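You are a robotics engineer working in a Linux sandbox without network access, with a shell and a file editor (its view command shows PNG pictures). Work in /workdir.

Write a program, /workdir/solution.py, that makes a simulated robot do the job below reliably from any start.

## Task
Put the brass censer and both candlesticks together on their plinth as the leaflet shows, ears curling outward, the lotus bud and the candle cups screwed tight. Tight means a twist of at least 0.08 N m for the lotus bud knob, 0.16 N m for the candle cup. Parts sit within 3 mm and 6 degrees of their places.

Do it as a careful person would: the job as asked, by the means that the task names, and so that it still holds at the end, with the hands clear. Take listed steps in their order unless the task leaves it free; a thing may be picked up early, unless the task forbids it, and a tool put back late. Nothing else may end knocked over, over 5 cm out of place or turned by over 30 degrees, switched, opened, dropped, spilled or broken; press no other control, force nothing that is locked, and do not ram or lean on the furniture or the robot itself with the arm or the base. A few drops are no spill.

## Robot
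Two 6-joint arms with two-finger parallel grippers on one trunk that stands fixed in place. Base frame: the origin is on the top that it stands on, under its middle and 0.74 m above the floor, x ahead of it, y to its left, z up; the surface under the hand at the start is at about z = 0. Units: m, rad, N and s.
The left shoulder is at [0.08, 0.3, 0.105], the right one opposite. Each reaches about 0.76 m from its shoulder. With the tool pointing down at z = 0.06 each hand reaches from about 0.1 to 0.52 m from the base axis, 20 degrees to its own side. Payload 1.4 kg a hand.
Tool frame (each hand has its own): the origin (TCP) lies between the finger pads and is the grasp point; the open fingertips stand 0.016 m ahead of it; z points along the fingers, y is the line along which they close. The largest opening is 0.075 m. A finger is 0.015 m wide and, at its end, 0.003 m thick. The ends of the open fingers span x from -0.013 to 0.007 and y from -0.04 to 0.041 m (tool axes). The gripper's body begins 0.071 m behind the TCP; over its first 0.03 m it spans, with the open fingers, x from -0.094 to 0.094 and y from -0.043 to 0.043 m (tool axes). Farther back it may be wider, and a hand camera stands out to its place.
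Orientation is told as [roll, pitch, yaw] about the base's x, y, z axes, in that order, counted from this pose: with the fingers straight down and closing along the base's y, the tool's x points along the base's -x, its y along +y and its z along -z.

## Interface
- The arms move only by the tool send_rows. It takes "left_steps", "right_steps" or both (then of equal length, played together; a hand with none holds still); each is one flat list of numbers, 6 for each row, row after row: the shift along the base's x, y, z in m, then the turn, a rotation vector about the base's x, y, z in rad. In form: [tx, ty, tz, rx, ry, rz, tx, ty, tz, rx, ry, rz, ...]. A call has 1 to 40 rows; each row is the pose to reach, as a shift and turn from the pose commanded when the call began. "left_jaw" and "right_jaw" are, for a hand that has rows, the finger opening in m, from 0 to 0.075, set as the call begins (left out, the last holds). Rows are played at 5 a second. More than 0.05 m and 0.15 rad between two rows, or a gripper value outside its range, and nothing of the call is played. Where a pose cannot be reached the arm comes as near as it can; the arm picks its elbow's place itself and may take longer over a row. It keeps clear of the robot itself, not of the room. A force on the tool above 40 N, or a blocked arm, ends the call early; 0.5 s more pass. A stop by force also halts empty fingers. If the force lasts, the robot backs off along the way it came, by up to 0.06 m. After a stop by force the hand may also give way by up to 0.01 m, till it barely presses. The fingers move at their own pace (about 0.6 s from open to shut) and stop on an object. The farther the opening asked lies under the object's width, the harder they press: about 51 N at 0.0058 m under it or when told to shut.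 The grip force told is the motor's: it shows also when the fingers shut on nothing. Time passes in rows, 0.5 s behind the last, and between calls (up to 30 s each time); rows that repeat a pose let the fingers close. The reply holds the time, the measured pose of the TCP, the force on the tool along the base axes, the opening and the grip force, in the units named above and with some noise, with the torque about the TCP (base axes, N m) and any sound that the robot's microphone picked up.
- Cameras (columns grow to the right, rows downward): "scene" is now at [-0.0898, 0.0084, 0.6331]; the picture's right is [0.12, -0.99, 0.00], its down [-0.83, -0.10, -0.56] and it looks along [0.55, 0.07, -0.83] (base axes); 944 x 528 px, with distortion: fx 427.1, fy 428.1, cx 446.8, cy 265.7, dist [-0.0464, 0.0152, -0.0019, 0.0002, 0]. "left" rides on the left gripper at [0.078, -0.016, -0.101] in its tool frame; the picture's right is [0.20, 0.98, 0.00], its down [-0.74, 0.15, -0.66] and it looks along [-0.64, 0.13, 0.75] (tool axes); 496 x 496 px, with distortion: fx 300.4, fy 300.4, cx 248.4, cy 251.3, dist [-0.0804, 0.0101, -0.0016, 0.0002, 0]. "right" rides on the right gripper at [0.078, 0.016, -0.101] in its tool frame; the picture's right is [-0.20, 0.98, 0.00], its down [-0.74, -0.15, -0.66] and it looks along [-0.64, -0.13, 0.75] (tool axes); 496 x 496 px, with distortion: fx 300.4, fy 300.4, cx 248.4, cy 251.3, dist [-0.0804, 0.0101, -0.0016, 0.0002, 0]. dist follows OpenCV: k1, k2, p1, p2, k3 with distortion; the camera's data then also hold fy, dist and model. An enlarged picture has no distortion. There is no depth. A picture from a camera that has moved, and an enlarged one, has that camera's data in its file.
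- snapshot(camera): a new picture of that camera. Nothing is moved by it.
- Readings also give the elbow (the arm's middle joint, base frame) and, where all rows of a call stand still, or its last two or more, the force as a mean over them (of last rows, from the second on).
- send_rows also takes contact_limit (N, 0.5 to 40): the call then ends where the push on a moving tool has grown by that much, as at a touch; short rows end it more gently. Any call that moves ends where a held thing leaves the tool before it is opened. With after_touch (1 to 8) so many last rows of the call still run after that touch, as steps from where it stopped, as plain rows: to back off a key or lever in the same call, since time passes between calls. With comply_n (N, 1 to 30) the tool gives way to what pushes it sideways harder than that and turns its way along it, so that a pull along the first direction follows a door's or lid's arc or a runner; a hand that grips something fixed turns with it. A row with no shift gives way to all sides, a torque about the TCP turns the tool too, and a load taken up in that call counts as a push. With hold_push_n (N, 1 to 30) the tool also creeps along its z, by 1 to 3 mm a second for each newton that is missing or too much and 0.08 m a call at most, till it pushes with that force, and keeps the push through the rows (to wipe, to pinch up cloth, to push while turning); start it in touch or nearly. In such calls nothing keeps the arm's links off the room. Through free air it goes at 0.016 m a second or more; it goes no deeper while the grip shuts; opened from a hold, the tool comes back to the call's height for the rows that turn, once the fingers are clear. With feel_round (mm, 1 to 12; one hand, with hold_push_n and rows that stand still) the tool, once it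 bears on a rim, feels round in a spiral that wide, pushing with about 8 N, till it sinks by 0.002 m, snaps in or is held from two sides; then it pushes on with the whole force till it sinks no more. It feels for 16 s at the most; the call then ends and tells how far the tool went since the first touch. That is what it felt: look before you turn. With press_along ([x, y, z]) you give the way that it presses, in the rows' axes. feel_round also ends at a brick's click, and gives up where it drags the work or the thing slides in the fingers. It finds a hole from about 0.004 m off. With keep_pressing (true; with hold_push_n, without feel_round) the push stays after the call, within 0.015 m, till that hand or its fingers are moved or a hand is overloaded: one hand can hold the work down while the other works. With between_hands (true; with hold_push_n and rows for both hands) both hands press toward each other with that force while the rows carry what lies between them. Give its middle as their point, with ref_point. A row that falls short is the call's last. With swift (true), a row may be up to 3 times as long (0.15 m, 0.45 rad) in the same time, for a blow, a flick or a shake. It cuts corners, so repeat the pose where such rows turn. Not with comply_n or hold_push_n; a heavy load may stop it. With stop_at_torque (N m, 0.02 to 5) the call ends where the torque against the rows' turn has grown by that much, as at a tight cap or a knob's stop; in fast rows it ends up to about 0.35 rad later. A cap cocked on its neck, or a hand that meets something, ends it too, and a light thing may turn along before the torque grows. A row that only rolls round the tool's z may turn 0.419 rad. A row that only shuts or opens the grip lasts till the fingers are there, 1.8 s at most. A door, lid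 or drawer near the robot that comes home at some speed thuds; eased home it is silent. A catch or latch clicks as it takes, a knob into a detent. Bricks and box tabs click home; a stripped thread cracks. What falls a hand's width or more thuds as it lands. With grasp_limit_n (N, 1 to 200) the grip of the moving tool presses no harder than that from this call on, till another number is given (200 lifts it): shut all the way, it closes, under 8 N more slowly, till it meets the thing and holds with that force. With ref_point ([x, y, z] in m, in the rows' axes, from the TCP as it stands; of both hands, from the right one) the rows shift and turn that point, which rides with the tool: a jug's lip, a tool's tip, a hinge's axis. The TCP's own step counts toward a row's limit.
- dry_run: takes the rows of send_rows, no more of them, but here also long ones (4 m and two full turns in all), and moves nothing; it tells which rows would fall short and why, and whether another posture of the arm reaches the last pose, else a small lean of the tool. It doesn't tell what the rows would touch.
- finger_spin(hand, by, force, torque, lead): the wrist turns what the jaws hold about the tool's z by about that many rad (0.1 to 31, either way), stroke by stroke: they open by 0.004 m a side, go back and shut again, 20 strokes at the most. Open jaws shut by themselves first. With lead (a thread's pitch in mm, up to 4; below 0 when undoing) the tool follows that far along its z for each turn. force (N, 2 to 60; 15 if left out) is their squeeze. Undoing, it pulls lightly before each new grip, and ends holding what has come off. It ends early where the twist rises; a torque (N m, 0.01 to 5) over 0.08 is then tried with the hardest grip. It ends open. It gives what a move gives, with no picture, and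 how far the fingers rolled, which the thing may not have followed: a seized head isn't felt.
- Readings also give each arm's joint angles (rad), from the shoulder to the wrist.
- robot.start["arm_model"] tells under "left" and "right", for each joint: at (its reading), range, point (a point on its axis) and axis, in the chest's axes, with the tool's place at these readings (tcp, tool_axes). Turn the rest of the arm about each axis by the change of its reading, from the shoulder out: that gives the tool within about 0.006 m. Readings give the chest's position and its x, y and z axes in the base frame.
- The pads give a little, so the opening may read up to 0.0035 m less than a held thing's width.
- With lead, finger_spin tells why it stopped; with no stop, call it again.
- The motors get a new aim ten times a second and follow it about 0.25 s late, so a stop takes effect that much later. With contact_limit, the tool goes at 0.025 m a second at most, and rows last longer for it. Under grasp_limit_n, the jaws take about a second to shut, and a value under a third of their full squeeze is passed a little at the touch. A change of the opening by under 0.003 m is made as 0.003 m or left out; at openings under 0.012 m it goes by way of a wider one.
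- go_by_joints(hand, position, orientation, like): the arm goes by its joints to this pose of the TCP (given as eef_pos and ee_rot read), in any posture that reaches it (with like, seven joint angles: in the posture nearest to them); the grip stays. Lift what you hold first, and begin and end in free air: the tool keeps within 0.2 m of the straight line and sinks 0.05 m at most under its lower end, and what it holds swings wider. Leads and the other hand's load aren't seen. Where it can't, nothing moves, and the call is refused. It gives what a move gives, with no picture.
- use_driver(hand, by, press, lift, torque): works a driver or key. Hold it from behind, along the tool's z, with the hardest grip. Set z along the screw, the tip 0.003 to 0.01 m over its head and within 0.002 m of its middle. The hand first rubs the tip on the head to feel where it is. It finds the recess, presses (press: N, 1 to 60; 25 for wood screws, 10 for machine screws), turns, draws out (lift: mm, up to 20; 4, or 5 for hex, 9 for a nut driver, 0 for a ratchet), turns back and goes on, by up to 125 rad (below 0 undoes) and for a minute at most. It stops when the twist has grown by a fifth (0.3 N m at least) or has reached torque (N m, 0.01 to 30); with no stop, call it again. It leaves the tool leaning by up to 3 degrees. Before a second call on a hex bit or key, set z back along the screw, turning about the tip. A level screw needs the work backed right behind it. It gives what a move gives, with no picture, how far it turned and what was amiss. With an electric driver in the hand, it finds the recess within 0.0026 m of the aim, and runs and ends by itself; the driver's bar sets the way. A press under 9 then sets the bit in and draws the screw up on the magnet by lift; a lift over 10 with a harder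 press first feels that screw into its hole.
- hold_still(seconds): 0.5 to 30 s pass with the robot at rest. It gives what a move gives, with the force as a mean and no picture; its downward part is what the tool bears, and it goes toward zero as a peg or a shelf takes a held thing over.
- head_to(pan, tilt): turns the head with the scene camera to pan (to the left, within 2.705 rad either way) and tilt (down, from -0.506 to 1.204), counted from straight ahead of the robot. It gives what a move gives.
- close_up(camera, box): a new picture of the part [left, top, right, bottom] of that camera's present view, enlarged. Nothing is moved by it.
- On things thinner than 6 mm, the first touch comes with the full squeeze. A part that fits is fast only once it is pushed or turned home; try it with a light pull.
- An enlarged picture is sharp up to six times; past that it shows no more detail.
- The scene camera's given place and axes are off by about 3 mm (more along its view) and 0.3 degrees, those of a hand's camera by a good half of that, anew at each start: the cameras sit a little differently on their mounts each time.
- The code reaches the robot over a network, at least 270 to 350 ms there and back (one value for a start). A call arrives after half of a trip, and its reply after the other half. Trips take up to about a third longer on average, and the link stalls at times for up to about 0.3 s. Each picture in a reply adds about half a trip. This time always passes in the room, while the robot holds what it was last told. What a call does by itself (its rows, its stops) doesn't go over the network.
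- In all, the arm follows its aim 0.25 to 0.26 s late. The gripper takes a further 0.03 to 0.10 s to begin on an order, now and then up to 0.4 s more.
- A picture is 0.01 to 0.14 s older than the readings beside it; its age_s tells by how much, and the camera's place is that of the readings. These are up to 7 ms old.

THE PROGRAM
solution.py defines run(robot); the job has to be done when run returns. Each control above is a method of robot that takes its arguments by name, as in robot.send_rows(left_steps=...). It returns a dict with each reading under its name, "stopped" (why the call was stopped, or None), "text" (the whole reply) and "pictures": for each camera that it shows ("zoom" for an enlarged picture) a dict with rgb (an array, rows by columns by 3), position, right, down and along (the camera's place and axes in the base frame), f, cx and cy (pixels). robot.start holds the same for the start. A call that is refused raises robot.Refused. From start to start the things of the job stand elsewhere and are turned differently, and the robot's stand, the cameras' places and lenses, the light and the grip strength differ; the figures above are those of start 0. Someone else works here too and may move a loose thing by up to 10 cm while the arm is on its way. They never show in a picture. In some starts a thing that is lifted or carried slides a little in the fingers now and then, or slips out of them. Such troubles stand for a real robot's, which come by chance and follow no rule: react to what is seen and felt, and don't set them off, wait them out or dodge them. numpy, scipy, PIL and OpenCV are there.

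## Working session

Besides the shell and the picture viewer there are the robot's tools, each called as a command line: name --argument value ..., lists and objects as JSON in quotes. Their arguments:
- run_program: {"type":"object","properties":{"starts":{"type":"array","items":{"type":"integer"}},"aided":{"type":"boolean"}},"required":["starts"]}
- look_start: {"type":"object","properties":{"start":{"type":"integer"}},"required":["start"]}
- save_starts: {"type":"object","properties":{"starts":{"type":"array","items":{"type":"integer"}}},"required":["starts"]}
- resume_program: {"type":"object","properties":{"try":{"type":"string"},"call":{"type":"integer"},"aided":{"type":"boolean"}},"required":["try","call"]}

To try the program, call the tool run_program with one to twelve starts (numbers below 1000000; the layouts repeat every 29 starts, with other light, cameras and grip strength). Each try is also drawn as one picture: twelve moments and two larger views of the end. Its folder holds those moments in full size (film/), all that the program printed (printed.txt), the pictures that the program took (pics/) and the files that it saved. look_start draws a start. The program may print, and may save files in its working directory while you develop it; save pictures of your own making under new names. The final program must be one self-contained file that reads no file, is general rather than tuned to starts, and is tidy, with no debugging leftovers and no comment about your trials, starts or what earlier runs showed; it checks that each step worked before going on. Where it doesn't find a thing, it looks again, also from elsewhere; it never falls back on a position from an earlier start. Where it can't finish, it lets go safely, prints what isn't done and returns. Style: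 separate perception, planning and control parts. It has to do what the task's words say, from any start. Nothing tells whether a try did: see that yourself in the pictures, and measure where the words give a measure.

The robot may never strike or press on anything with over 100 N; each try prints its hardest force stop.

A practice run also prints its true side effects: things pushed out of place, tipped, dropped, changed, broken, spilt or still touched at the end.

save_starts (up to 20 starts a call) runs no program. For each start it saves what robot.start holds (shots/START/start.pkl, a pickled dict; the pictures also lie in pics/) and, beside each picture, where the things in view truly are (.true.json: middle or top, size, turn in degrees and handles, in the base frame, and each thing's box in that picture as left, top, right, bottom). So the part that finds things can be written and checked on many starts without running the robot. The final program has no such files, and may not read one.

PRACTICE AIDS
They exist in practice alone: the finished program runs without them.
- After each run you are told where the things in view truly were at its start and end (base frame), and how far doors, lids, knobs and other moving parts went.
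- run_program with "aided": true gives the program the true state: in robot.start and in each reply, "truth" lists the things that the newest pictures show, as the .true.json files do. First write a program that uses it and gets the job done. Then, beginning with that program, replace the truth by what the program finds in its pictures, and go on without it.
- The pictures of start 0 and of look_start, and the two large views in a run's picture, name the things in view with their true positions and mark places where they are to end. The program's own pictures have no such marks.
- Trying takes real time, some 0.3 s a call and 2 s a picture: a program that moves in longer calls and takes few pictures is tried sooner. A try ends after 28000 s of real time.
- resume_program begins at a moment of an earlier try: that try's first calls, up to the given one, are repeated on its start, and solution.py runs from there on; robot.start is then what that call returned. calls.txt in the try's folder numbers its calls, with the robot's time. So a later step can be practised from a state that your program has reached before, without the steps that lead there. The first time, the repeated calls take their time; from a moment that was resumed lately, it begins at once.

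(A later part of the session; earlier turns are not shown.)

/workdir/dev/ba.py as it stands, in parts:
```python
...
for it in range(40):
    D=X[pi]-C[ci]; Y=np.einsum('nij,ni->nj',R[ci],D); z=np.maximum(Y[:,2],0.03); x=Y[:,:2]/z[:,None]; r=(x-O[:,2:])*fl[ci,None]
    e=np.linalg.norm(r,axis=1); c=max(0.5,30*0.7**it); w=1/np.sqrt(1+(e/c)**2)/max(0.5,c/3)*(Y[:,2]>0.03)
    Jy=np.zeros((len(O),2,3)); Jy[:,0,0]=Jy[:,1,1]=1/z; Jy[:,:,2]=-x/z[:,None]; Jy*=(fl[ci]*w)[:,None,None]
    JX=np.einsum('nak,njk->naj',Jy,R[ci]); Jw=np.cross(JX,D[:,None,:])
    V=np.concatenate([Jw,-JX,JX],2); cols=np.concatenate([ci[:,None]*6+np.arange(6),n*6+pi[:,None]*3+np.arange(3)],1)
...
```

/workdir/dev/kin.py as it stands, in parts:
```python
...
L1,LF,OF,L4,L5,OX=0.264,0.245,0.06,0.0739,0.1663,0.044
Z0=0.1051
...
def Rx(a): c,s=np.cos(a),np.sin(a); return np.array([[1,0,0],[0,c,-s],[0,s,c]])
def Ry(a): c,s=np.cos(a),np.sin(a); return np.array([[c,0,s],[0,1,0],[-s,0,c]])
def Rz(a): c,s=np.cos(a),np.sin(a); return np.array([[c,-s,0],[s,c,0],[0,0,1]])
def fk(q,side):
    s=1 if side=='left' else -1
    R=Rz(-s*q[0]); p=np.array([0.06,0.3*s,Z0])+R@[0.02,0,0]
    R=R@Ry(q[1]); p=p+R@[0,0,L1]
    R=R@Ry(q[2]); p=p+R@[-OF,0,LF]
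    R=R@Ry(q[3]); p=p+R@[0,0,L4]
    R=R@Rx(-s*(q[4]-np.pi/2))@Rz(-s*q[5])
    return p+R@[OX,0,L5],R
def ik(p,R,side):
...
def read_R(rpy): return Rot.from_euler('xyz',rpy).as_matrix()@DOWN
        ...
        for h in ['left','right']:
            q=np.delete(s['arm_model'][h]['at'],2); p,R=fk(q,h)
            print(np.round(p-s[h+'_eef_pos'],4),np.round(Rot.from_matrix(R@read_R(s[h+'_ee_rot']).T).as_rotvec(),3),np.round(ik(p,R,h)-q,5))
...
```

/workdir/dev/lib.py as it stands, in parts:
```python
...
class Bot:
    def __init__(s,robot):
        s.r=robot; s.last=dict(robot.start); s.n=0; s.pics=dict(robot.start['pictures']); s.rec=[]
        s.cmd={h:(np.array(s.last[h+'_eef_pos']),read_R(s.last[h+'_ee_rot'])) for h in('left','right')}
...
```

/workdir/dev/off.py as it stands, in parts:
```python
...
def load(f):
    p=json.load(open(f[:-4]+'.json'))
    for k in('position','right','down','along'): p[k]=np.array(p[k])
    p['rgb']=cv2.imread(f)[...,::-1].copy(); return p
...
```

```bash
cd /workdir/dev; cat > an2.py <<'EOF'
from off import *
from scipy.optimize import least_squares
np.set_printoptions(precision=2,suppress=True,linewidth=220)
def chain(q,side):
    s=1 if side=='left' else -1; A=[];P=[]
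    p=np.array([0.06,0.3*s,Z0]); A.append(np.array([0,0,-s*1.]));P.append(p)
    R=Rz(-s*q[0]); p=p+R@[0.02,0,0]; A.append(R[:,1]);P.append(p)
    R=R@Ry(q[1]); p=p+R@[0,0,L1]; A.append(R[:,1]);P.append(p)
    R=R@Ry(q[2]); p=p+R@[-OF,0,LF]; A.append(R[:,1]);P.append(p)
    R=R@Ry(q[3]); p=p+R@[0,0,L4]; A.append(-s*R[:,0]);P.append(p)
    R=R@Rx(-s*(q[4]-np.pi/2)); A.append(-s*R[:,2]);P.append(p); R=R@Rz(-s*q[5])
    return np.array(A),np.array(P),p,R
def torque(q,side):
    A,P,p,R=chain(q,side)
    ms=[(1,1.47,(P[1]+P[2])/2),(2,0.98,(P[2]+P[3])/2),(3,0.47,(P[3]+P[4])/2),(4,0.4,P[4]),(5,0.7,p+R@[0.01,0,0.08])]
    return np.array([sum(A[j]@np.cross(c-P[j],[0,0,-9.81*m]) for k,m,c in ms if k>=j) for j in range(6)])
def data(s):
    B=pickle.load(open(f'../runs/006_start{s}/ba.pkl','rb')); D={}
    for h in('left','right'):
        rows=[];prev=None
        allrec=pickle.load(open(f'../runs/006_start{s}/rec.pkl','rb'))
        dirs={};d=np.zeros(6);qp=None
        for r in allrec:
            q=np.delete(r['last'][h+'_joint angles'],2)
            if qp is not None: d=np.clip(d+(q-qp)/0.005,-1,1)
            qp=q; dirs[r['n']]=d.copy()
        for i,k in enumerate(B['kind']):
            if k!=h: continue
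            L=B['rec'][i]['last']; p=np.array(L[h+'_eef_pos']); R=read_R(L[h+'_ee_rot'])
            Dr=B['R'][i]@B['R0'][i].T; q=ik(p,R,h)
            rows.append((q,B['C'][i]+Dr@(p-B['C0'][i]),Dr@R,torque(q,h),dirs[B['rec'][i]['n']]))
        D[h]=rows
    return D
def model(x,q,tq,d,h):
    p,R=fk(q+x[0:6]+x[6:12]*tq-x[12:18]*d+x[30:36]*np.tanh(tq/0.1)+x[37:43]*np.sin(q)+x[43:49]*np.cos(q),h)
    p=p+R@x[21:24]; R=R@Rot.from_rotvec(x[18:21]).as_matrix()
    G=Rot.from_rotvec(x[24:27]).as_matrix(); b=np.array([0.06,0.3 if h=='left' else -0.3,0])
    return b+G@(p-b)*(1+x[36])+x[27:30],G@R
groups={'off':range(0,6),'sag':range(7,12),'back':range(12,18),'mrot':range(18,21),'mpos':range(21,24),'grot':range(24,27),'gpos':range(27,30),'gs':range(33,36),'scale':[36],'ecc':range(37,49)}
if __name__=='__main__':
  for s in(3,9,23):
    D=data(s)
    for h in('left','right'):
        for gs in(['off','gpos','scale'],['off','gpos','scale','grot','mrot','mpos'],['off','gpos','scale','grot','mrot','mpos','sag','back','gs']):
            I=[i for g in gs for i in groups[g]]
            def res(v):
                x=np.zeros(49);x[I]=v; o=[]
                for q,pt,Rt,tq,d in D[h]:
                    p,R=model(x,q,tq,d,h); o.append(np.r_[(p-pt)*1000,Rot.from_matrix(R@Rt.T).as_rotvec()*200])
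                return np.r_[np.ravel(o),v*10]
            r=least_squares(res,np.zeros(len(I)),loss='soft_l1'); e=r.fun[:-len(I)].reshape(-1,6); x=np.zeros(49);x[I]=r.x
            print(s,h,len(gs),'res mm',e[:,:3].std(0),'deg',np.degrees(e[:,3:].std(0)/200))
        print('    ',*[f"{g}{x[list(groups[g])]*(1000 if 'pos' in g or g=='scale' else 57.3)}" for g in gs])
EOF
python3 an2.py
```

```text
3 left 3 res mm [0.81 0.77 1.2 ] deg [0.33 0.13 0.14]
3 left 6 res mm [0.43 0.54 0.36] deg [0.08 0.08 0.12]
3 left 9 res mm [0.25 0.29 0.3 ] deg [0.03 0.05 0.06]
     off[ 0.33  0.58  0.25  0.99  0.69 -1.7 ] gpos[  4.42 -12.43  18.47] scale[-29.03] grot[ 0.18 -1.13 -0.33] mrot[-0.08 -0.15  1.7 ] mpos[-0.58  0.08  4.06] sag[ 0.04  0.01  0.28 -0.06 -0.  ] back[0.13 0.02 0.   0.01 0.03 0.04] gs[ 1.24  0.22 -0.01]
3 right 3 res mm [1.09 1.85 0.96] deg [0.31 0.07 0.13]
3 right 6 res mm [0.31 0.55 0.33] deg [0.09 0.08 0.13]
3 right 9 res mm [0.23 0.27 0.26] deg [0.03 0.05 0.05]
     off[ 0.03  0.45 -0.64  0.71  1.6   0.24] gpos[-3.13  9.66 16.6 ] scale[-29.8] grot[ 0.07 -1.05  0.03] mrot[ 0.09 -0.08  0.24] mpos[-5.18 -0.18  4.38] sag[0.05 0.1  0.22 0.45 0.01] back[0.11 0.02 0.01 0.01 0.03 0.03] gs[0.73 0.14 0.13]
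9 left 3 res mm [0.67 0.69 0.98] deg [0.16 0.12 0.11]
9 left 6 res mm [0.33 0.42 0.53] deg [0.06 0.11 0.11]
9 left 9 res mm [0.23 0.29 0.47] deg [0.04 0.07 0.06]
     off[-0.32  0.46 -0.63 -0.52 -2.4   0.41] gpos[-8.31 -0.67  4.11] scale[-9.49] grot[-0.08 -0.77  0.32] mrot[ 0.02 -0.02 -0.41] mpos[ 1.22  0.54 -0.92] sag[0.04 0.06 0.2  0.29 0.01] back[0.1  0.01 0.01 0.   0.02 0.02] gs[-0.45  0.15  0.15]
9 right 3 res mm [0.54 1.16 0.94] deg [0.28 0.1  0.13]
9 right 6 res mm [0.3  0.52 0.26] deg [0.08 0.09 0.11]
9 right 9 res mm [0.24 0.29 0.22] deg [0.03 0.04 0.05]
     off[ 0.01  0.25  0.01 -0.39  0.3   0.76] gpos[-4.77  2.92  7.47] scale[-10.29] grot[-0.17 -0.75  0.01] mrot[ 0.21 -0.32  0.76] mpos[-2.34 -0.25  2.37] sag[ 0.03  0.08  0.2   0.43 -0.  ] back[0.1  0.   0.01 0.01 0.03 0.03] gs[-0.43  0.14 -0.05]
23 left 3 res mm [0.56 0.55 1.  ] deg [0.22 0.1  0.1 ]
23 left 6 res mm [0.4  0.44 0.36] deg [0.06 0.09 0.09]
23 left 9 res mm [0.27 0.22 0.31] deg [0.04 0.04 0.05]
     off[-0.06  0.53 -0.25  0.13 -0.2   0.48] gpos[-0.01  0.45 -3.  ] scale[-2.27] grot[-0.02 -1.04  0.06] mrot[ 0.14  0.11 -0.48] mpos[-1.81 -0.36  1.18] sag[0.04 0.04 0.25 0.18 0.01] back[ 0.1   0.01 -0.   -0.    0.02  0.01] gs[0.3  0.17 0.08]
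23 right 3 res mm [0.49 0.68 0.56] deg [0.17 0.08 0.12]
23 right 6 res mm [0.32 0.5  0.31] deg [0.08 0.08 0.11]
23 right 9 res mm [0.23 0.25 0.26] deg [0.04 0.06 0.06]
     off[ 0.03 -0.02 -0.38 -1.34 -0.37  0.86] gpos[-12.2   -1.99  -0.95] scale[-1.71] grot[-0.03 -0.59  0.03] mrot[ 0.08 -0.11  0.86] mpos[-1.1   1.03 -2.01] sag[ 0.04  0.12  0.17  0.31 -0.01] back[ 0.1   0.01  0.   -0.    0.01  0.01] gs[-1.48  0.15 -0.03]
```

```bash
mkdir -p /workdir/src; cd /workdir/src; cat > 00_head.py <<'EOF'
"""Assembles the brass altar set (censer and two candlesticks) on its plinth.

The file has five parts: geometry, models of the arms and the parts, perception,
planning, and control with the job itself. Lengths are in m, angles in rad, and
poses are 4x4 matrices in the base frame unless a name says otherwise.
"""
import itertools

import cv2
import numpy as np
import scipy.sparse as sparse
from scipy.spatial.transform import Rotation

cv2.setNumThreads(1)

MM = 1e-3
DEG = np.pi / 180
SIDES = ("left", "right")
UP = np.array([0.0, 0.0, 1.0])


class Trouble(Exception):
    """A step did not work; the message says what was seen or felt."""


# =============================================================================
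# Geometry
# =============================================================================

def shift(x=0.0, y=0.0, z=0.0):
    pose = np.eye(4)
    pose[:3, 3] = x, y, z
    return pose


def turn(axis, angle):
    """Poses turned about coordinate axis 0, 1 or 2; angle may be an array."""
    angle = np.asarray(angle, float)
    pose = np.zeros(angle.shape + (4, 4))
    i, j = (axis + 1) % 3, (axis + 2) % 3
    pose[..., axis, axis] = pose[..., 3, 3] = 1
    pose[..., i, i] = pose[..., j, j] = np.cos(angle)
    pose[..., j, i] = np.sin(angle)
    pose[..., i, j] = -np.sin(angle)
    return pose


def make_pose(rotation, position):
    pose = np.eye(4)
    pose[:3, :3], pose[:3, 3] = rotation, position
    return pose


def inverse(pose):
    out = np.zeros_like(pose)
    out[..., :3, :3] = np.swapaxes(pose[..., :3, :3], -1, -2)
    out[..., :3, 3] = -np.einsum("...ij,...j->...i", out[..., :3, :3], pose[..., :3, 3])
    out[..., 3, 3] = 1
    return out


def apply(pose, points):
    """Points (n x 3) or one point, carried by one pose or by each of many."""
    points = np.asarray(points, float)
    if points.ndim == 1:
        return pose[..., :3, :3] @ points + pose[..., :3, 3]
    return points @ np.swapaxes(pose[..., :3, :3], -1, -2) + pose[..., None, :3, 3]


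def rotation_of(vector):
    return cv2.Rodrigues(np.asarray(vector, float))[0]


def nudge(pose, step):
    """The pose shifted by step[:3] and turned about its own origin by step[3:]."""
    return make_pose(rotation_of(step[3:]) @ pose[:3, :3], pose[:3, 3] + step[:3])


def difference(pose, origin):
    """The step that nudges origin onto pose."""
    spin = Rotation.from_matrix(pose[:3, :3] @ origin[:3, :3].T).as_rotvec()
    return np.r_[pose[:3, 3] - origin[:3, 3], spin]


def norm(vectors):
    return np.linalg.norm(vectors, axis=-1)


def unit(vectors):
    return vectors / np.maximum(norm(vectors), 1e-12)[..., None]


def wrap(angle):
    return (angle + np.pi) % (2 * np.pi) - np.pi


def yaw_of(pose):
    return np.arctan2(pose[1, 0], pose[0, 0])


def lean_of(pose):
    return np.arccos(np.clip(pose[2, 2], -1, 1))


def standing(x, y, z=0.0, yaw=0.0):
    return shift(x, y, z) @ turn(2, yaw)


FINGERS_DOWN = np.diag([-1.0, 1.0, -1.0, 1.0])


def tool_pose(position, heading, tilt):
    """A tool whose fingers close level and lean from straight down toward heading."""
    return shift(*position) @ turn(2, heading) @ turn(1, -tilt) @ FINGERS_DOWN


EOF
cat > 10_arm.py <<'EOF'
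# =============================================================================
# Models: the arms
# =============================================================================

JOINT_RANGE = np.array([[-2.583, 3.019], [-1.536, 2.059], [0.035, 3.054],
                        [-1.536, 1.536], [0.035, 3.107], [-2.059, 2.059]])
UPPER_ARM, FOREARM, FOREARM_RISE, WRIST, HAND, HAND_OFFSET = 0.264, 0.245, 0.06, 0.0739, 0.1663, 0.044
SHOULDER_HEIGHT, SHOULDER_OFFSET = 0.1051, 0.02
JOINT_AXES = (2, 1, 1, 1, 0, 2)
LINK_MASSES = ((1, 1.47, (0, 0, 0.13)), (2, 0.98, (-0.04, 0, 0.12)), (3, 0.47, (0, 0, 0.04)),
               (4, 0.40, (0, 0, 0.02)), (5, 0.70, (0.01, 0, 0.08)))


class Arm:
    """Kinematics of one arm: as its motors tell it, and with its calibrated errors.

    The errors are a small shift and turn before each joint and at the tool,
    then each joint's give under load, then each joint's backlash.
    """

    ERROR_MEAN = np.r_[np.zeros(42), np.array([0, 0.04, 0.08, 0.22, 0.3, 0.3]) * DEG,
                       np.array([0.14, 0.1, 0.1, 0.15, 0.15, 0.1]) * DEG]

    def __init__(self, side):
        self.side = side
        self.sign = 1 if side == "left" else -1
        self.base = np.array([0.06, 0.3 * self.sign, SHOULDER_HEIGHT])
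        self.links = [shift(*self.base), shift(SHOULDER_OFFSET), shift(z=UPPER_ARM),
                      shift(-FOREARM_RISE, 0, FOREARM), shift(z=WRIST), shift(), shift(HAND_OFFSET, 0, HAND)]
        self.senses = np.array([-self.sign, 1, 1, 1, -self.sign, -self.sign])
        self.zeros = np.array([0, 0, 0, 0, np.pi / 2, 0])
        self.set_errors(self.ERROR_MEAN)

    @staticmethod
    def error_spread():
        spread = np.tile(np.r_[[0.7 * MM] * 3, [0.25 * DEG] * 3], (7, 1))
        spread[0] = [6 * MM] * 3 + [0.7 * DEG] * 3
        spread[6] = [2 * MM] * 3 + [0.7 * DEG] * 3
        for joint, axis in enumerate(JOINT_AXES):
            spread[joint, 3 + axis] = 1.5 * DEG
        return np.r_[spread.ravel(), np.array([1e-3, 0.02, 0.04, 0.1, 0.15, 0.1]) * DEG, [0.04 * DEG] * 6]

    def set_errors(self, errors):
        self.errors = np.array(errors)
        self.true_links = [link @ nudge(np.eye(4), step)
                           for link, step in zip(self.links, self.errors[:42].reshape(7, 6))]

    def frames(self, q, links=None):
        """Each joint's frame after its turn, then the tool's; q may be n x 6."""
        links = links or self.links
        angles = (np.asarray(q) - self.zeros) * self.senses
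        frames, pose = [], np.eye(4)
        for joint, axis in enumerate(JOINT_AXES):
            pose = pose @ links[joint] @ turn(axis, angles[..., joint])
            frames.append(pose)
        return frames + [pose @ links[6]]

    def forward(self, q):
        return self.frames(q)[6]

    def backward(self, pose):
        """Joint angles for one pose or many; NaN where the arm is too short."""
        wrist = apply(pose, [-HAND_OFFSET, 0, -HAND]) - self.base
        heading = np.arctan2(wrist[..., 1], wrist[..., 0])
        local = turn(2, -heading) @ pose
        pitch = np.arctan2(local[..., 0, 2], local[..., 2, 2]) % (2 * np.pi)
        sway = np.arcsin(np.clip(-local[..., 1, 2], -1, 1))
        rest = turn(0, -sway) @ turn(1, -pitch) @ local
        out = norm(wrist[..., :2]) - SHOULDER_OFFSET - WRIST * np.sin(pitch)
        up = wrist[..., 2] - WRIST * np.cos(pitch)
        forearm = np.hypot(FOREARM, FOREARM_RISE)
        cosine = (out ** 2 + up ** 2 - UPPER_ARM ** 2 - forearm ** 2) / (2 * UPPER_ARM * forearm)
        bend = np.where(abs(cosine) < 0.985, np.arccos(np.clip(cosine, -1, 1)), np.nan)
        shoulder = np.arctan2(out, up) - np.arctan2(forearm * np.sin(bend), UPPER_ARM + forearm * cosine)
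        elbow = bend + np.arctan2(FOREARM_RISE, FOREARM)
        roll = np.arctan2(rest[..., 1, 0], rest[..., 0, 0])
        return np.stack([heading, shoulder, elbow, pitch - shoulder - elbow, sway, roll], -1) * self.senses + self.zeros

    @staticmethod
    def margin(q):
        """How far joint angles are from the nearest joint's end; negative if out of reach."""
        return np.nan_to_num(np.minimum(q - JOINT_RANGE[:, 0], JOINT_RANGE[:, 1] - q), nan=-1).min(-1)

    def joint_lines(self, frames):
        axes = np.array([f[:3, a] * s for f, a, s in zip(frames, JOINT_AXES, self.senses)])
        return axes, np.array([f[:3, 3] for f in frames[:6]])

    def jacobian(self, q, point=None):
        """Step of the tool (or of a point on it) for each joint's turn, 6 x 6."""
        frames = self.frames(q)
        axes, origins = self.joint_lines(frames)
        point = frames[6][:3, 3] if point is None else point
        return np.r_[np.cross(axes, point - origins).T, axes.T]

    def load_terms(self, q, lag, payload):
        """Gravity's torque on each joint, and the side of its backlash that it rests on."""
        frames = self.frames(q)
        axes, origins = self.joint_lines(frames)
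        torque = np.zeros(6)
        for link, mass, middle in LINK_MASSES + ((6, payload, (0, 0, 0)),):
            moments = np.cross(apply(frames[link], middle) - origins, -9.81 * mass * UP)
            torque[:link + 1] += (moments * axes).sum(1)[:link + 1]
        rest = np.tanh(torque / 0.06)
        rest[0] = lag
        return torque, rest

    def true_frames(self, q, lag=0.0, payload=0.0):
        """Frames with the errors. lag (-1 to 1) is where the first joint lies in its backlash."""
        torque, rest = self.load_terms(q, lag, payload)
        return self.frames(q + self.errors[42:48] * torque + self.errors[48:] * rest, self.true_links)

    def true_pose(self, q, lag=0.0, payload=0.0):
        return self.true_frames(q, lag, payload)[6]

    def solve(self, pose, lag=0.0, payload=0.0):
        """Motor angles that truly bring the tool to pose; NaN if none do."""
        q = goal = self.backward(pose)
        for _ in range(4):
            if np.isnan(q).any():
                break
            q = q + goal - self.backward(self.true_pose(q, lag, payload))
        return q

    def error_jacobian(self, q, lag, point):
        """Step of a point on the tool for each of the error terms."""
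        frames = self.true_frames(q, lag)
        columns = []
        for parent, link in zip([np.eye(4)] + frames[:6], self.true_links):
            frame = parent @ link
            axes = parent[:3, :3].T
            columns += [np.c_[axes, np.zeros((3, 3))], np.c_[np.cross(axes, point - frame[:3, 3]), axes]]
        by_joint = self.jacobian(q, point).T
        columns += [by_joint * term[:, None] for term in self.load_terms(q, lag, 0.0)]
        return np.vstack(columns).T


EOF
cat > 30_view.py <<'EOF'
# =============================================================================
# Perception: pictures and calibration
# =============================================================================

def told_pose(picture):
    """The camera's pose as the robot tells it: x right, y down, z along the view."""
    axes = np.c_[picture["right"], picture["down"], picture["along"]]
    return make_pose(Rotation.from_matrix(axes).as_matrix(), picture["position"])


class View:
    """A picture with its lens and the best known pose of its camera."""

    def __init__(self, picture, camera, pose=None, q=None, lag=0.0):
        self.rgb = picture.get("rgb")
        self.camera, self.q, self.lag = camera, q, lag
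        self.told = told_pose(picture)
        self.pose = self.told if pose is None else pose
        self.focal = np.array([picture["f"], picture.get("fy", picture["f"])], float)
        self.centre = np.array([picture["cx"], picture["cy"]], float)
        self.distortion = np.array(picture.get("dist", np.zeros(5)), float)
        self.size = np.array(self.rgb.shape[1::-1])

    def pixels(self, points, pose=None):
        """Pixels of points in the base frame; far outside for points behind the camera."""
        local = apply(inverse(self.pose if pose is None else pose), points)
        flat = np.clip(local[..., :2] / np.maximum(local[..., 2:], 1e-3), -3, 3)
        if self.distortion.any():
            k1, k2, p1, p2, k3 = self.distortion
            x, y = flat[..., 0], flat[..., 1]
            r = np.minimum(x * x + y * y, 2.0)
            flat = flat * (1 + r * (k1 + r * (k2 + r * k3)))[..., None] + np.stack(
                [2 * p1 * x * y + p2 * (r + 2 * x * x), p1 * (r + 2 * y * y) + 2 * p2 * x * y], -1)
        return np.where(local[..., 2:] > 1e-3, flat * self.focal + self.centre, -1e4)

    def inside(self, pixels, border=0):
        return ((pixels >= border) & (pixels <= self.size - 1 - border)).all(-1)

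    def flatten(self, pixels):
        """Pixels as undistorted points on the plane z = 1 of the camera."""
        flat = (np.asarray(pixels, float).reshape(-1, 1, 2) - self.centre) / self.focal
        return cv2.undistortPointsIter(flat, np.eye(3), self.distortion, None, None, (3, 30, 1e-9))[:, 0]

    def rays(self, pixels):
        flat = self.flatten(pixels)
        return unit(np.c_[flat, np.ones(len(flat))]) @ self.pose[:3, :3].T

    def on_level(self, pixels, height=0.0):
        """Where the rays through pixels meet the level plane at height."""
        rays, eye = self.rays(pixels), self.pose[:3, 3]
        return eye + rays * ((height - eye[2]) / np.minimum(rays[:, 2], -1e-3))[:, None]


def find_features(view, mask):
    grey = cv2.cvtColor(view.rgb, cv2.COLOR_RGB2GRAY)
    finder = cv2.SIFT_create(1200, contrastThreshold=0.012, enable_precise_upscale=True)
    points, codes = finder.detectAndCompute(grey, mask)
    if len(points) < 2:
        return np.zeros((0, 2)), np.zeros((0, 128), np.float32)
    return view.flatten([p.pt for p in points]), np.sqrt(codes / codes.sum(1, keepdims=True))


def match_features(first, second):
    """Index pairs of features that look alike and fit one two-view geometry."""
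    if min(len(first[0]), len(second[0])) < 12:
        return []
    likeness = first[1] @ second[1].T
    index, best = np.arange(len(likeness)), likeness.argmax(1)
    top = likeness[index, best]
    mutual = top >= likeness.max(0)[best]
    likeness[index, best] = 0
    good = index[mutual & (1 - top < 0.55 * (1 - likeness.max(1)))]
    if len(good) < 12:
        return []
    _, kept = cv2.findEssentialMat(first[0][good], second[0][best[good]], np.eye(3), cv2.RANSAC, 0.99, 0.003, 200)
    if kept is None or kept.sum() < 12:
        return []
    good = good[kept[:, 0] > 0]
    return list(zip(good, best[good]))


def track_features(views, masks):
    """Features seen in three or more views: first guesses of their places, and their sightings."""
    features = [find_features(view, mask) for view, mask in zip(views, masks)]
    parent = {}

    def root(node):
        while parent.setdefault(node, node) != node:
            parent[node] = node = parent[parent[node]]
        return node

    for i, j in itertools.combinations(range(len(views)), 2):
        if views[i].pose[:3, 2] @ views[j].pose[:3, 2] > 0.4:
            for a, b in match_features(features[i], features[j]):
                first, second = root((i, a)), root((j, b))
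                parent[first] = second
    tracks = {}
    for node in list(parent):
        tracks.setdefault(root(node), []).append(node)
    places, sightings = [], []
    for track in tracks.values():
        if len(track) < 3 or len({i for i, _ in track}) < len(track):
            continue
        eyes = np.array([views[i].pose[:3, 3] for i, _ in track])
        rays = unit(np.array([views[i].pose[:3, :3] @ np.r_[features[i][0][k], 1] for i, k in track]))
        across = np.eye(3) - rays[:, :, None] * rays[:, None, :]
        place = np.linalg.solve(across.sum(0) + 1e-3 * np.eye(3),
                                np.einsum("nij,nj->i", across, eyes) + 1e-3 * (eyes[0] + rays[0]))
        if ((place - eyes) * rays).sum(1).min() < 0.15:
            place = eyes[0] + 3 * rays[0]
        sightings += [(i, len(places), *features[i][0][k]) for i, k in track]
        places.append(place)
    return np.array(places), np.array(sightings)


class Rig:
    """Turns told camera poses into true ones, once calibrated from overlapping pictures."""

    JOINT_SCATTER = np.array([0.06, 0.015, 0.015, 0.03, 0.04, 0.04]) * DEG
    HEAD_SPREAD = np.r_[3 * MM, 3 * MM, 6 * MM, [0.3 * DEG] * 3]

    def __init__(self, start):
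        self.arms = {side: Arm(side) for side in SIDES}
        self.told_mounts = {}
        for side in SIDES:
            model = start["arm_model"][side]
            axes = Rotation.from_matrix(np.array(model["tool_axes"]).T).as_matrix()
            tool = make_pose(axes, start[side + "_eef_pos"])
            self.told_mounts[side] = inverse(tool) @ told_pose(start["pictures"][side])
        self.mounts = dict(self.told_mounts)
        self.head_error = np.zeros(6)
        self.levelling = np.eye(4)
        self.landmarks = np.zeros((0, 3))

    def view(self, picture, camera, lag=0.0, payload=0.0):
        view = View(picture, camera, lag=lag)
        if camera != "scene":
            view.q = self.arms[camera].backward(view.told @ inverse(self.told_mounts[camera]))
        view.pose = self.camera_pose(view, payload)
        return view

    def camera_pose(self, view, payload=0.0):
        if view.camera == "scene":
            return self.levelling @ view.told @ nudge(np.eye(4), self.head_error)
        return self.arms[view.camera].true_pose(view.q, view.lag, payload) @ self.mounts[view.camera]

    def scatter(self, view):
        """Covariance of a camera's true pose about the calibrated one."""
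        floor = np.diag(np.r_[[0.15 * MM] * 3, [0.02 * DEG] * 3] ** 2)
        if view.camera == "scene":
            return floor
        spread = self.arms[view.camera].jacobian(view.q, view.pose[:3, 3]) * self.JOINT_SCATTER
        return floor + spread @ spread.T

    def move_frame(self, change):
        """Carries the whole calibration into a corrected base frame."""
        self.levelling = change @ self.levelling
        self.landmarks = apply(change, self.landmarks)
        for arm in self.arms.values():
            errors = arm.errors.copy()
            errors[:6] = difference(change @ arm.true_links[0], arm.links[0])
            arm.set_errors(errors)

    def model_terms(self, views, poses):
        """Normal equations that tie the cameras' poses to the arms' and head's errors."""
        count, per_arm = 6 * len(views), len(Arm.ERROR_MEAN)
        slots = {"left": slice(count, count + per_arm), "right": slice(count + per_arm, count + 2 * per_arm),
                 "scene": slice(count + 2 * per_arm, None)}
        spread = np.r_[Arm.error_spread(), Arm.error_spread(), self.HEAD_SPREAD]
        away = np.r_[np.concatenate([self.arms[s].errors - Arm.ERROR_MEAN for s in SIDES]), self.head_error]
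        normal = np.diag(np.r_[np.zeros(count), spread ** -2.0])
        slope = np.r_[np.zeros(count), away / spread ** 2]
        for i, (view, pose) in enumerate(zip(views, poses)):
            view.pose = self.camera_pose(view)
            rows = np.zeros((6, len(slope)))
            rows[:, 6 * i:6 * i + 6] = np.eye(6)
            if view.camera == "scene":
                rows[:, slots["scene"]] = -np.kron(np.eye(2), view.told[:3, :3])
            else:
                arm = self.arms[view.camera]
                rows[:, slots[view.camera]] = -arm.error_jacobian(view.q, view.lag, view.pose[:3, 3])
            used = np.flatnonzero(rows.any(0))
            weighted = rows[:, used].T @ np.linalg.inv(self.scatter(view))
            normal[np.ix_(used, used)] += weighted @ rows[:, used]
            slope[used] += weighted @ difference(pose, view.pose)
        return normal, slope, slots

    def calibrate(self, views, masks):
        """Bundle adjustment. Returns how many sightings fit in each view."""
        places, sightings = track_features(views, masks)
        if len(places) < 50:
            return np.zeros(len(views), int)
        seen_by, seen, flat = sightings[:, 0].astype(int), sightings[:, 1].astype(int), sightings[:, 2:]
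        focal = np.array([view.focal[0] for view in views])[seen_by]
        poses, count = np.array([view.pose for view in views]), 6 * len(views)
        rows = np.arange(2 * len(seen))
        for step in range(24):
            reach = places[seen] - poses[seen_by, :3, 3]
            local = np.einsum("nij,ni->nj", poses[seen_by, :3, :3], reach)
            depth = np.maximum(local[:, 2:], 0.03)
            residual = (local[:, :2] / depth - flat) * focal[:, None]
            miss, tolerance = norm(residual), max(0.5, 30 * 0.7 ** step)
            weight = (local[:, 2] > 0.03) / np.sqrt(1 + (miss / tolerance) ** 2) / max(0.5, tolerance / 3)
            lens = np.concatenate([np.tile(np.eye(2), (len(seen), 1, 1)), -(local[:, :2] / depth)[..., None]], 2)
            by_place = np.einsum("nak,njk->naj", lens * (focal * weight / depth[:, 0])[:, None, None],
                                 poses[seen_by, :3, :3])
            by_camera = np.concatenate([-by_place, np.cross(by_place, reach[:, None])], 2)
            cameras, points = (
                sparse.csr_matrix((block.ravel(), (rows.repeat(width), (width * index.repeat(2)[:, None]
                                                                       + np.arange(width)).ravel())),
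                                  shape=(len(rows), width * total))
                for block, index, width, total in ((by_camera, seen_by, 6, len(views)),
                                                   (by_place, seen, 3, len(places))))
            residual = (residual * weight[:, None]).ravel()
            blocks = np.eye(3) * (30 / np.maximum(norm(places), 0.5) ** 2)[:, None, None]
            np.add.at(blocks, seen, np.einsum("nai,naj->nij", by_place, by_place))
            solved = sparse.bsr_matrix((np.linalg.inv(blocks), np.arange(len(places)), np.arange(len(places) + 1)))
            coupling, pull = cameras.T @ points, points.T @ residual
            normal, slope, slots = self.model_terms(views, poses)
            normal[:count, :count] += (cameras.T @ cameras - coupling @ solved @ coupling.T).toarray()
            slope[:count] += cameras.T @ residual - coupling @ (solved @ pull)
            change = -np.linalg.solve(normal, slope)
            places -= (solved @ (pull + coupling.T @ change[:count])).reshape(-1, 3)
            poses = np.array([nudge(pose, c) for pose, c in zip(poses, change[:count].reshape(-1, 6))])
            self.head_error = self.head_error + change[slots["scene"]]
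            for side, arm in self.arms.items():
                arm.set_errors(arm.errors + change[slots[side]])
        for view, pose in zip(views, poses):
            view.pose = pose
        self.landmarks = places[np.bincount(seen[miss < 1], minlength=len(places)) >= 4]
        return np.bincount(seen_by[miss < 1], minlength=len(views))


EOF
cd /workdir/dev; cat > cal_test.py <<'EOF'
import sys,glob,pickle,time,json
exec(''.join(open(f).read() for f in ['/workdir/src/00_head.py','/workdir/src/10_arm.py','/workdir/src/30_view.py']))
from off import load
np.set_printoptions(precision=2,suppress=True,linewidth=220)
for s in sys.argv[2:]:
    run=f'../runs/006_start{s}'; start=pickle.load(open(f'../shots/{s}/start.pkl','rb'))
    allrec=pickle.load(open(run+'/rec.pkl','rb')); lag={h:0 for h in SIDES}; prev={}; fs=sorted(glob.glob(run+'/pics/*.png'))[3:]
    rig=Rig(start); views=[]
    for r in allrec:
        for h in SIDES:
            q=r['last'][h+'_joint angles'][0]
            if h in prev: lag[h]=np.clip(lag[h]-(q-prev[h])/0.0026,-1,1)
            prev[h]=q
        if r['pics']:
            f=fs[len(views)]; k=f.split('_')[-1][:-4]; k='scene' if k=='zoom' else k
            views.append(rig.view(load(f),k,lag.get(k,0)))
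    def mask(v):
        if v.camera=='scene': return None
        m=np.zeros((496,496),np.uint8); m[:185]=1; m[:370,185:310]=1; return m
    N=int(sys.argv[1]); I=list(range(7))+list(range(7,7+N))+list(range(55,55+N))
    t=time.time(); V=[views[i] for i in I]; c=rig.calibrate(V,[mask(v) for v in V]); print(s,time.time()-t,c)
    B=pickle.load(open(run+'/ba.pkl','rb'))
    P=np.array([rig.camera_pose(v) for v in views]); A=B['C'][7:]; Bc=P[7:,:3,3]
    Rm=Rotation.from_matrix(P[7:,:3,:3]@B['R'][7:].transpose(0,2,1)).mean().as_matrix(); A=(A-A.mean(0))@Rm.T; sc=(A*(Bc-Bc.mean(0))).sum()/(A*A).sum(); A=A*sc+Bc.mean(0)
    E=np.c_[(Bc-A)*1000,np.degrees(Rotation.from_matrix(P[7:,:3,:3]@(Rm@B['R'][7:]).transpose(0,2,1)).as_rotvec())]
    print(' scale',sc,'head',rig.head_error/np.r_[[MM]*3,[DEG]*3])
    for h,sl in(('left',slice(0,48)),('right',slice(48,96))):
        print(h,'rms',np.sqrt((E[sl]**2).mean(0))); e=rig.arms[h].errors
        if N>30: print((e[:42].reshape(7,6)/np.r_[[MM]*3,[DEG]*3]).round(1).tolist(),e[42:]/DEG)
EOF
export OMP_NUM_THREADS=1; (python3 cal_test.py 36 3 9 23 > /tmp/o1 &  python3 cal_test.py 12 3 9 23 > /tmp/o2; wait); cat /tmp/o1 /tmp/o2 | grep -v '^ *[0-9 ]*\]$'
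```

```text
3 23.172183990478516 [168 175 199 187 242 248  89 178 187  72 129  99 174 188  65 115  75 127 157 100  35 206 100 183  28 184  64 111 106 169  90 115  62 141 106 182 142 178 148  98 144 141 158 147  92 160 116 144  91 150  53  80 107  98
 scale 1.0298276053751843 head [-0.14 -1.69  2.39  0.12 -0.21 -0.36]
left rms [0.29 0.35 0.37 0.04 0.04 0.07]
[[8.4, -3.3, -0.0, 0.2, -1.1, -0.2], [0.3, 0.0, -0.0, 0.0, 0.4, -0.0], [0.0, 0.0, -0.1, 0.0, -0.2, -0.0], [-0.0, 0.0, -0.3, 0.1, 2.2, -0.0], [-0.1, 0.0, 0.3, -0.6, 0.1, -0.1], [-0.1, -0.0, 0.1, -0.0, -0.1, 2.7], [1.5, -1.3, 0.9, -0.1, -0.2, 0.7]] [0.   0.04 0.06 0.22 0.34 0.3  0.13 0.1  0.1  0.15 0.12 0.11]
right rms [0.3  0.25 0.36 0.04 0.04 0.05]
[[5.0, 1.1, -1.0, -0.0, -1.0, 0.5], [-0.3, 0.1, -0.0, 0.1, 0.3, 0.0], [0.0, 0.1, 0.1, -0.0, -0.4, -0.0], [-0.1, 0.1, -0.0, -0.0, 1.1, -0.0], [-0.1, 0.1, 0.1, 1.6, 0.0, -0.0], [-0.1, 0.0, 0.2, 0.0, -0.1, 0.4], [-2.9, 0.2, 1.3, 0.1, -0.1, 0.1]] [0.   0.04 0.08 0.24 0.4  0.29 0.11 0.1  0.1  0.15 0.12 0.08]
9 19.42560863494873 [160 141 196 178 172 170  78 172 150  98 158 164 176 190  94 134 115  97 117  80  96 222 174 194  64 230  80 142 153 125  26  67  71 212 141 160 182 158 178  36 178 185  93 141 159 203 170 175 124 102  81  35 157 172
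 scale 1.009899634399057 head [ 2.59  1.05 -0.28  0.33 -0.21 -0.  ]
left rms [0.27 0.26 0.67 0.04 0.08 0.06]
[[-7.7, 1.5, -0.6, 0.1, -0.9, 0.7], [0.2, 0.2, -0.0, -0.0, 0.2, 0.0], [0.0, 0.2, -0.2, -0.1, -0.6, -0.0], [-0.0, 0.2, 0.1, -0.1, -1.1, 0.0], [-0.0, 0.2, -0.0, 2.2, -0.0, -0.0], [-0.0, 0.1, -0.2, 0.1, -0.1, -0.6], [1.7, 0.1, -1.7, -0.0, -0.0, -0.1]] [0.   0.04 0.05 0.21 0.31 0.3  0.1  0.1  0.1  0.15 0.11 0.1 ]
right rms [0.26 0.29 0.28 0.05 0.04 0.06]
[[-2.3, -1.0, 0.6, 0.0, -1.0, 0.1], [0.2, 0.0, 0.0, 0.0, 0.1, 0.0], [0.0, 0.0, -0.1, 0.0, -0.1, 0.1], [-0.0, 0.0, 0.2, 0.0, -0.9, 0.0], [-0.1, 0.0, 0.1, 0.4, -0.0, 0.1], [-0.1, -0.0, 0.1, 0.0, 0.0, 1.2], [-1.3, -0.2, 1.2, 0.2, -0.4, 0.3]] [0.   0.04 0.08 0.17 0.36 0.29 0.1  0.1  0.1  0.15 0.11 0.08]
23 21.05587339401245 [206 200 227 234 226 214  93 170 140 111 132 147 160 168  79 100 112  84 116  68  56 178 140 177  53 216  69 122 129 123  49  57  58 169 136 167 194 153 168  52 185 203  96 142 116 188 172 184 117 111  75  35 164 148
 scale 1.0017613901286315 head [-0.05 -1.9  -1.23  0.1  -0.01 -0.03]
left rms [0.31 0.22 0.44 0.03 0.05 0.05]
[[-0.3, 1.0, -1.3, 0.0, -1.0, 0.1], [0.5, 0.1, -0.0, -0.0, 0.2, 0.0], [0.0, 0.1, -0.1, -0.0, -0.4, 0.0], [0.0, 0.1, -0.2, 0.0, 0.4, -0.0], [-0.1, 0.1, 0.1, 0.1, 0.0, 0.0], [-0.1, -0.2, 0.1, 0.0, -0.0, -0.8], [-1.4, -0.3, 0.9, 0.1, 0.1, -0.1]] [0.   0.04 0.05 0.23 0.31 0.3  0.09 0.1  0.1  0.15 0.11 0.11]
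right rms [0.27 0.22 0.36 0.04 0.04 0.05]
[[-11.5, -2.3, 0.3, -0.1, -0.7, 0.0], [0.5, 0.1, 0.0, 0.1, -0.3, -0.0], [-0.0, 0.1, -0.2, -0.0, -0.3, 0.0], [0.0, 0.1, 0.5, 0.1, -2.8, -0.1], [-0.1, 0.1, 0.2, -0.4, -0.1, 0.0], [-0.1, -0.1, -0.2, -0.0, 0.1, 1.4], [-0.7, 0.7, -1.8, 0.0, -0.1, 0.2]] [0.   0.04 0.09 0.17 0.4  0.29 0.11 0.1  0.1  0.15 0.11 0.06]
3 6.035475492477417 [206 221 259 250 328 327  98 249 239 131 187 130 241 257 113 182  69 151 216 179 103 197 173 202 120 185  75  98 102 137  87]
 scale 1.0311582315038785 head [ 0.1  -1.69  2.38  0.13 -0.22 -0.36]
left rms [0.32 0.45 0.39 0.05 0.05 0.08]
right rms [0.29 0.32 0.34 0.05 0.04 0.07]
9 5.342005968093872 [220 218 269 275 247 251  71 242 216 127 211 207 259 257 107 177 110 134 187 163 216 277 213 232 170 123 117  46 186 210  49]
 scale 1.0092342311795 head [ 2.72  1.39 -0.58  0.36 -0.21 -0.  ]
left rms [0.31 0.25 0.67 0.04 0.07 0.07]
right rms [0.36 0.32 0.32 0.05 0.05 0.08]
23 5.653571367263794 [262 279 321 312 324 327  92 230 206 142 194 176 257 243  96 144 128  97 163 175 180 270 231 229 189 121 131  46 218 219  54]
 scale 1.001540897086207 head [-0.04 -1.79 -1.11  0.09 -0.03 -0.03]
left rms [0.36 0.22 0.46 0.04 0.05 0.05]
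right rms [0.3  0.27 0.37 0.04 0.04 0.07]
```

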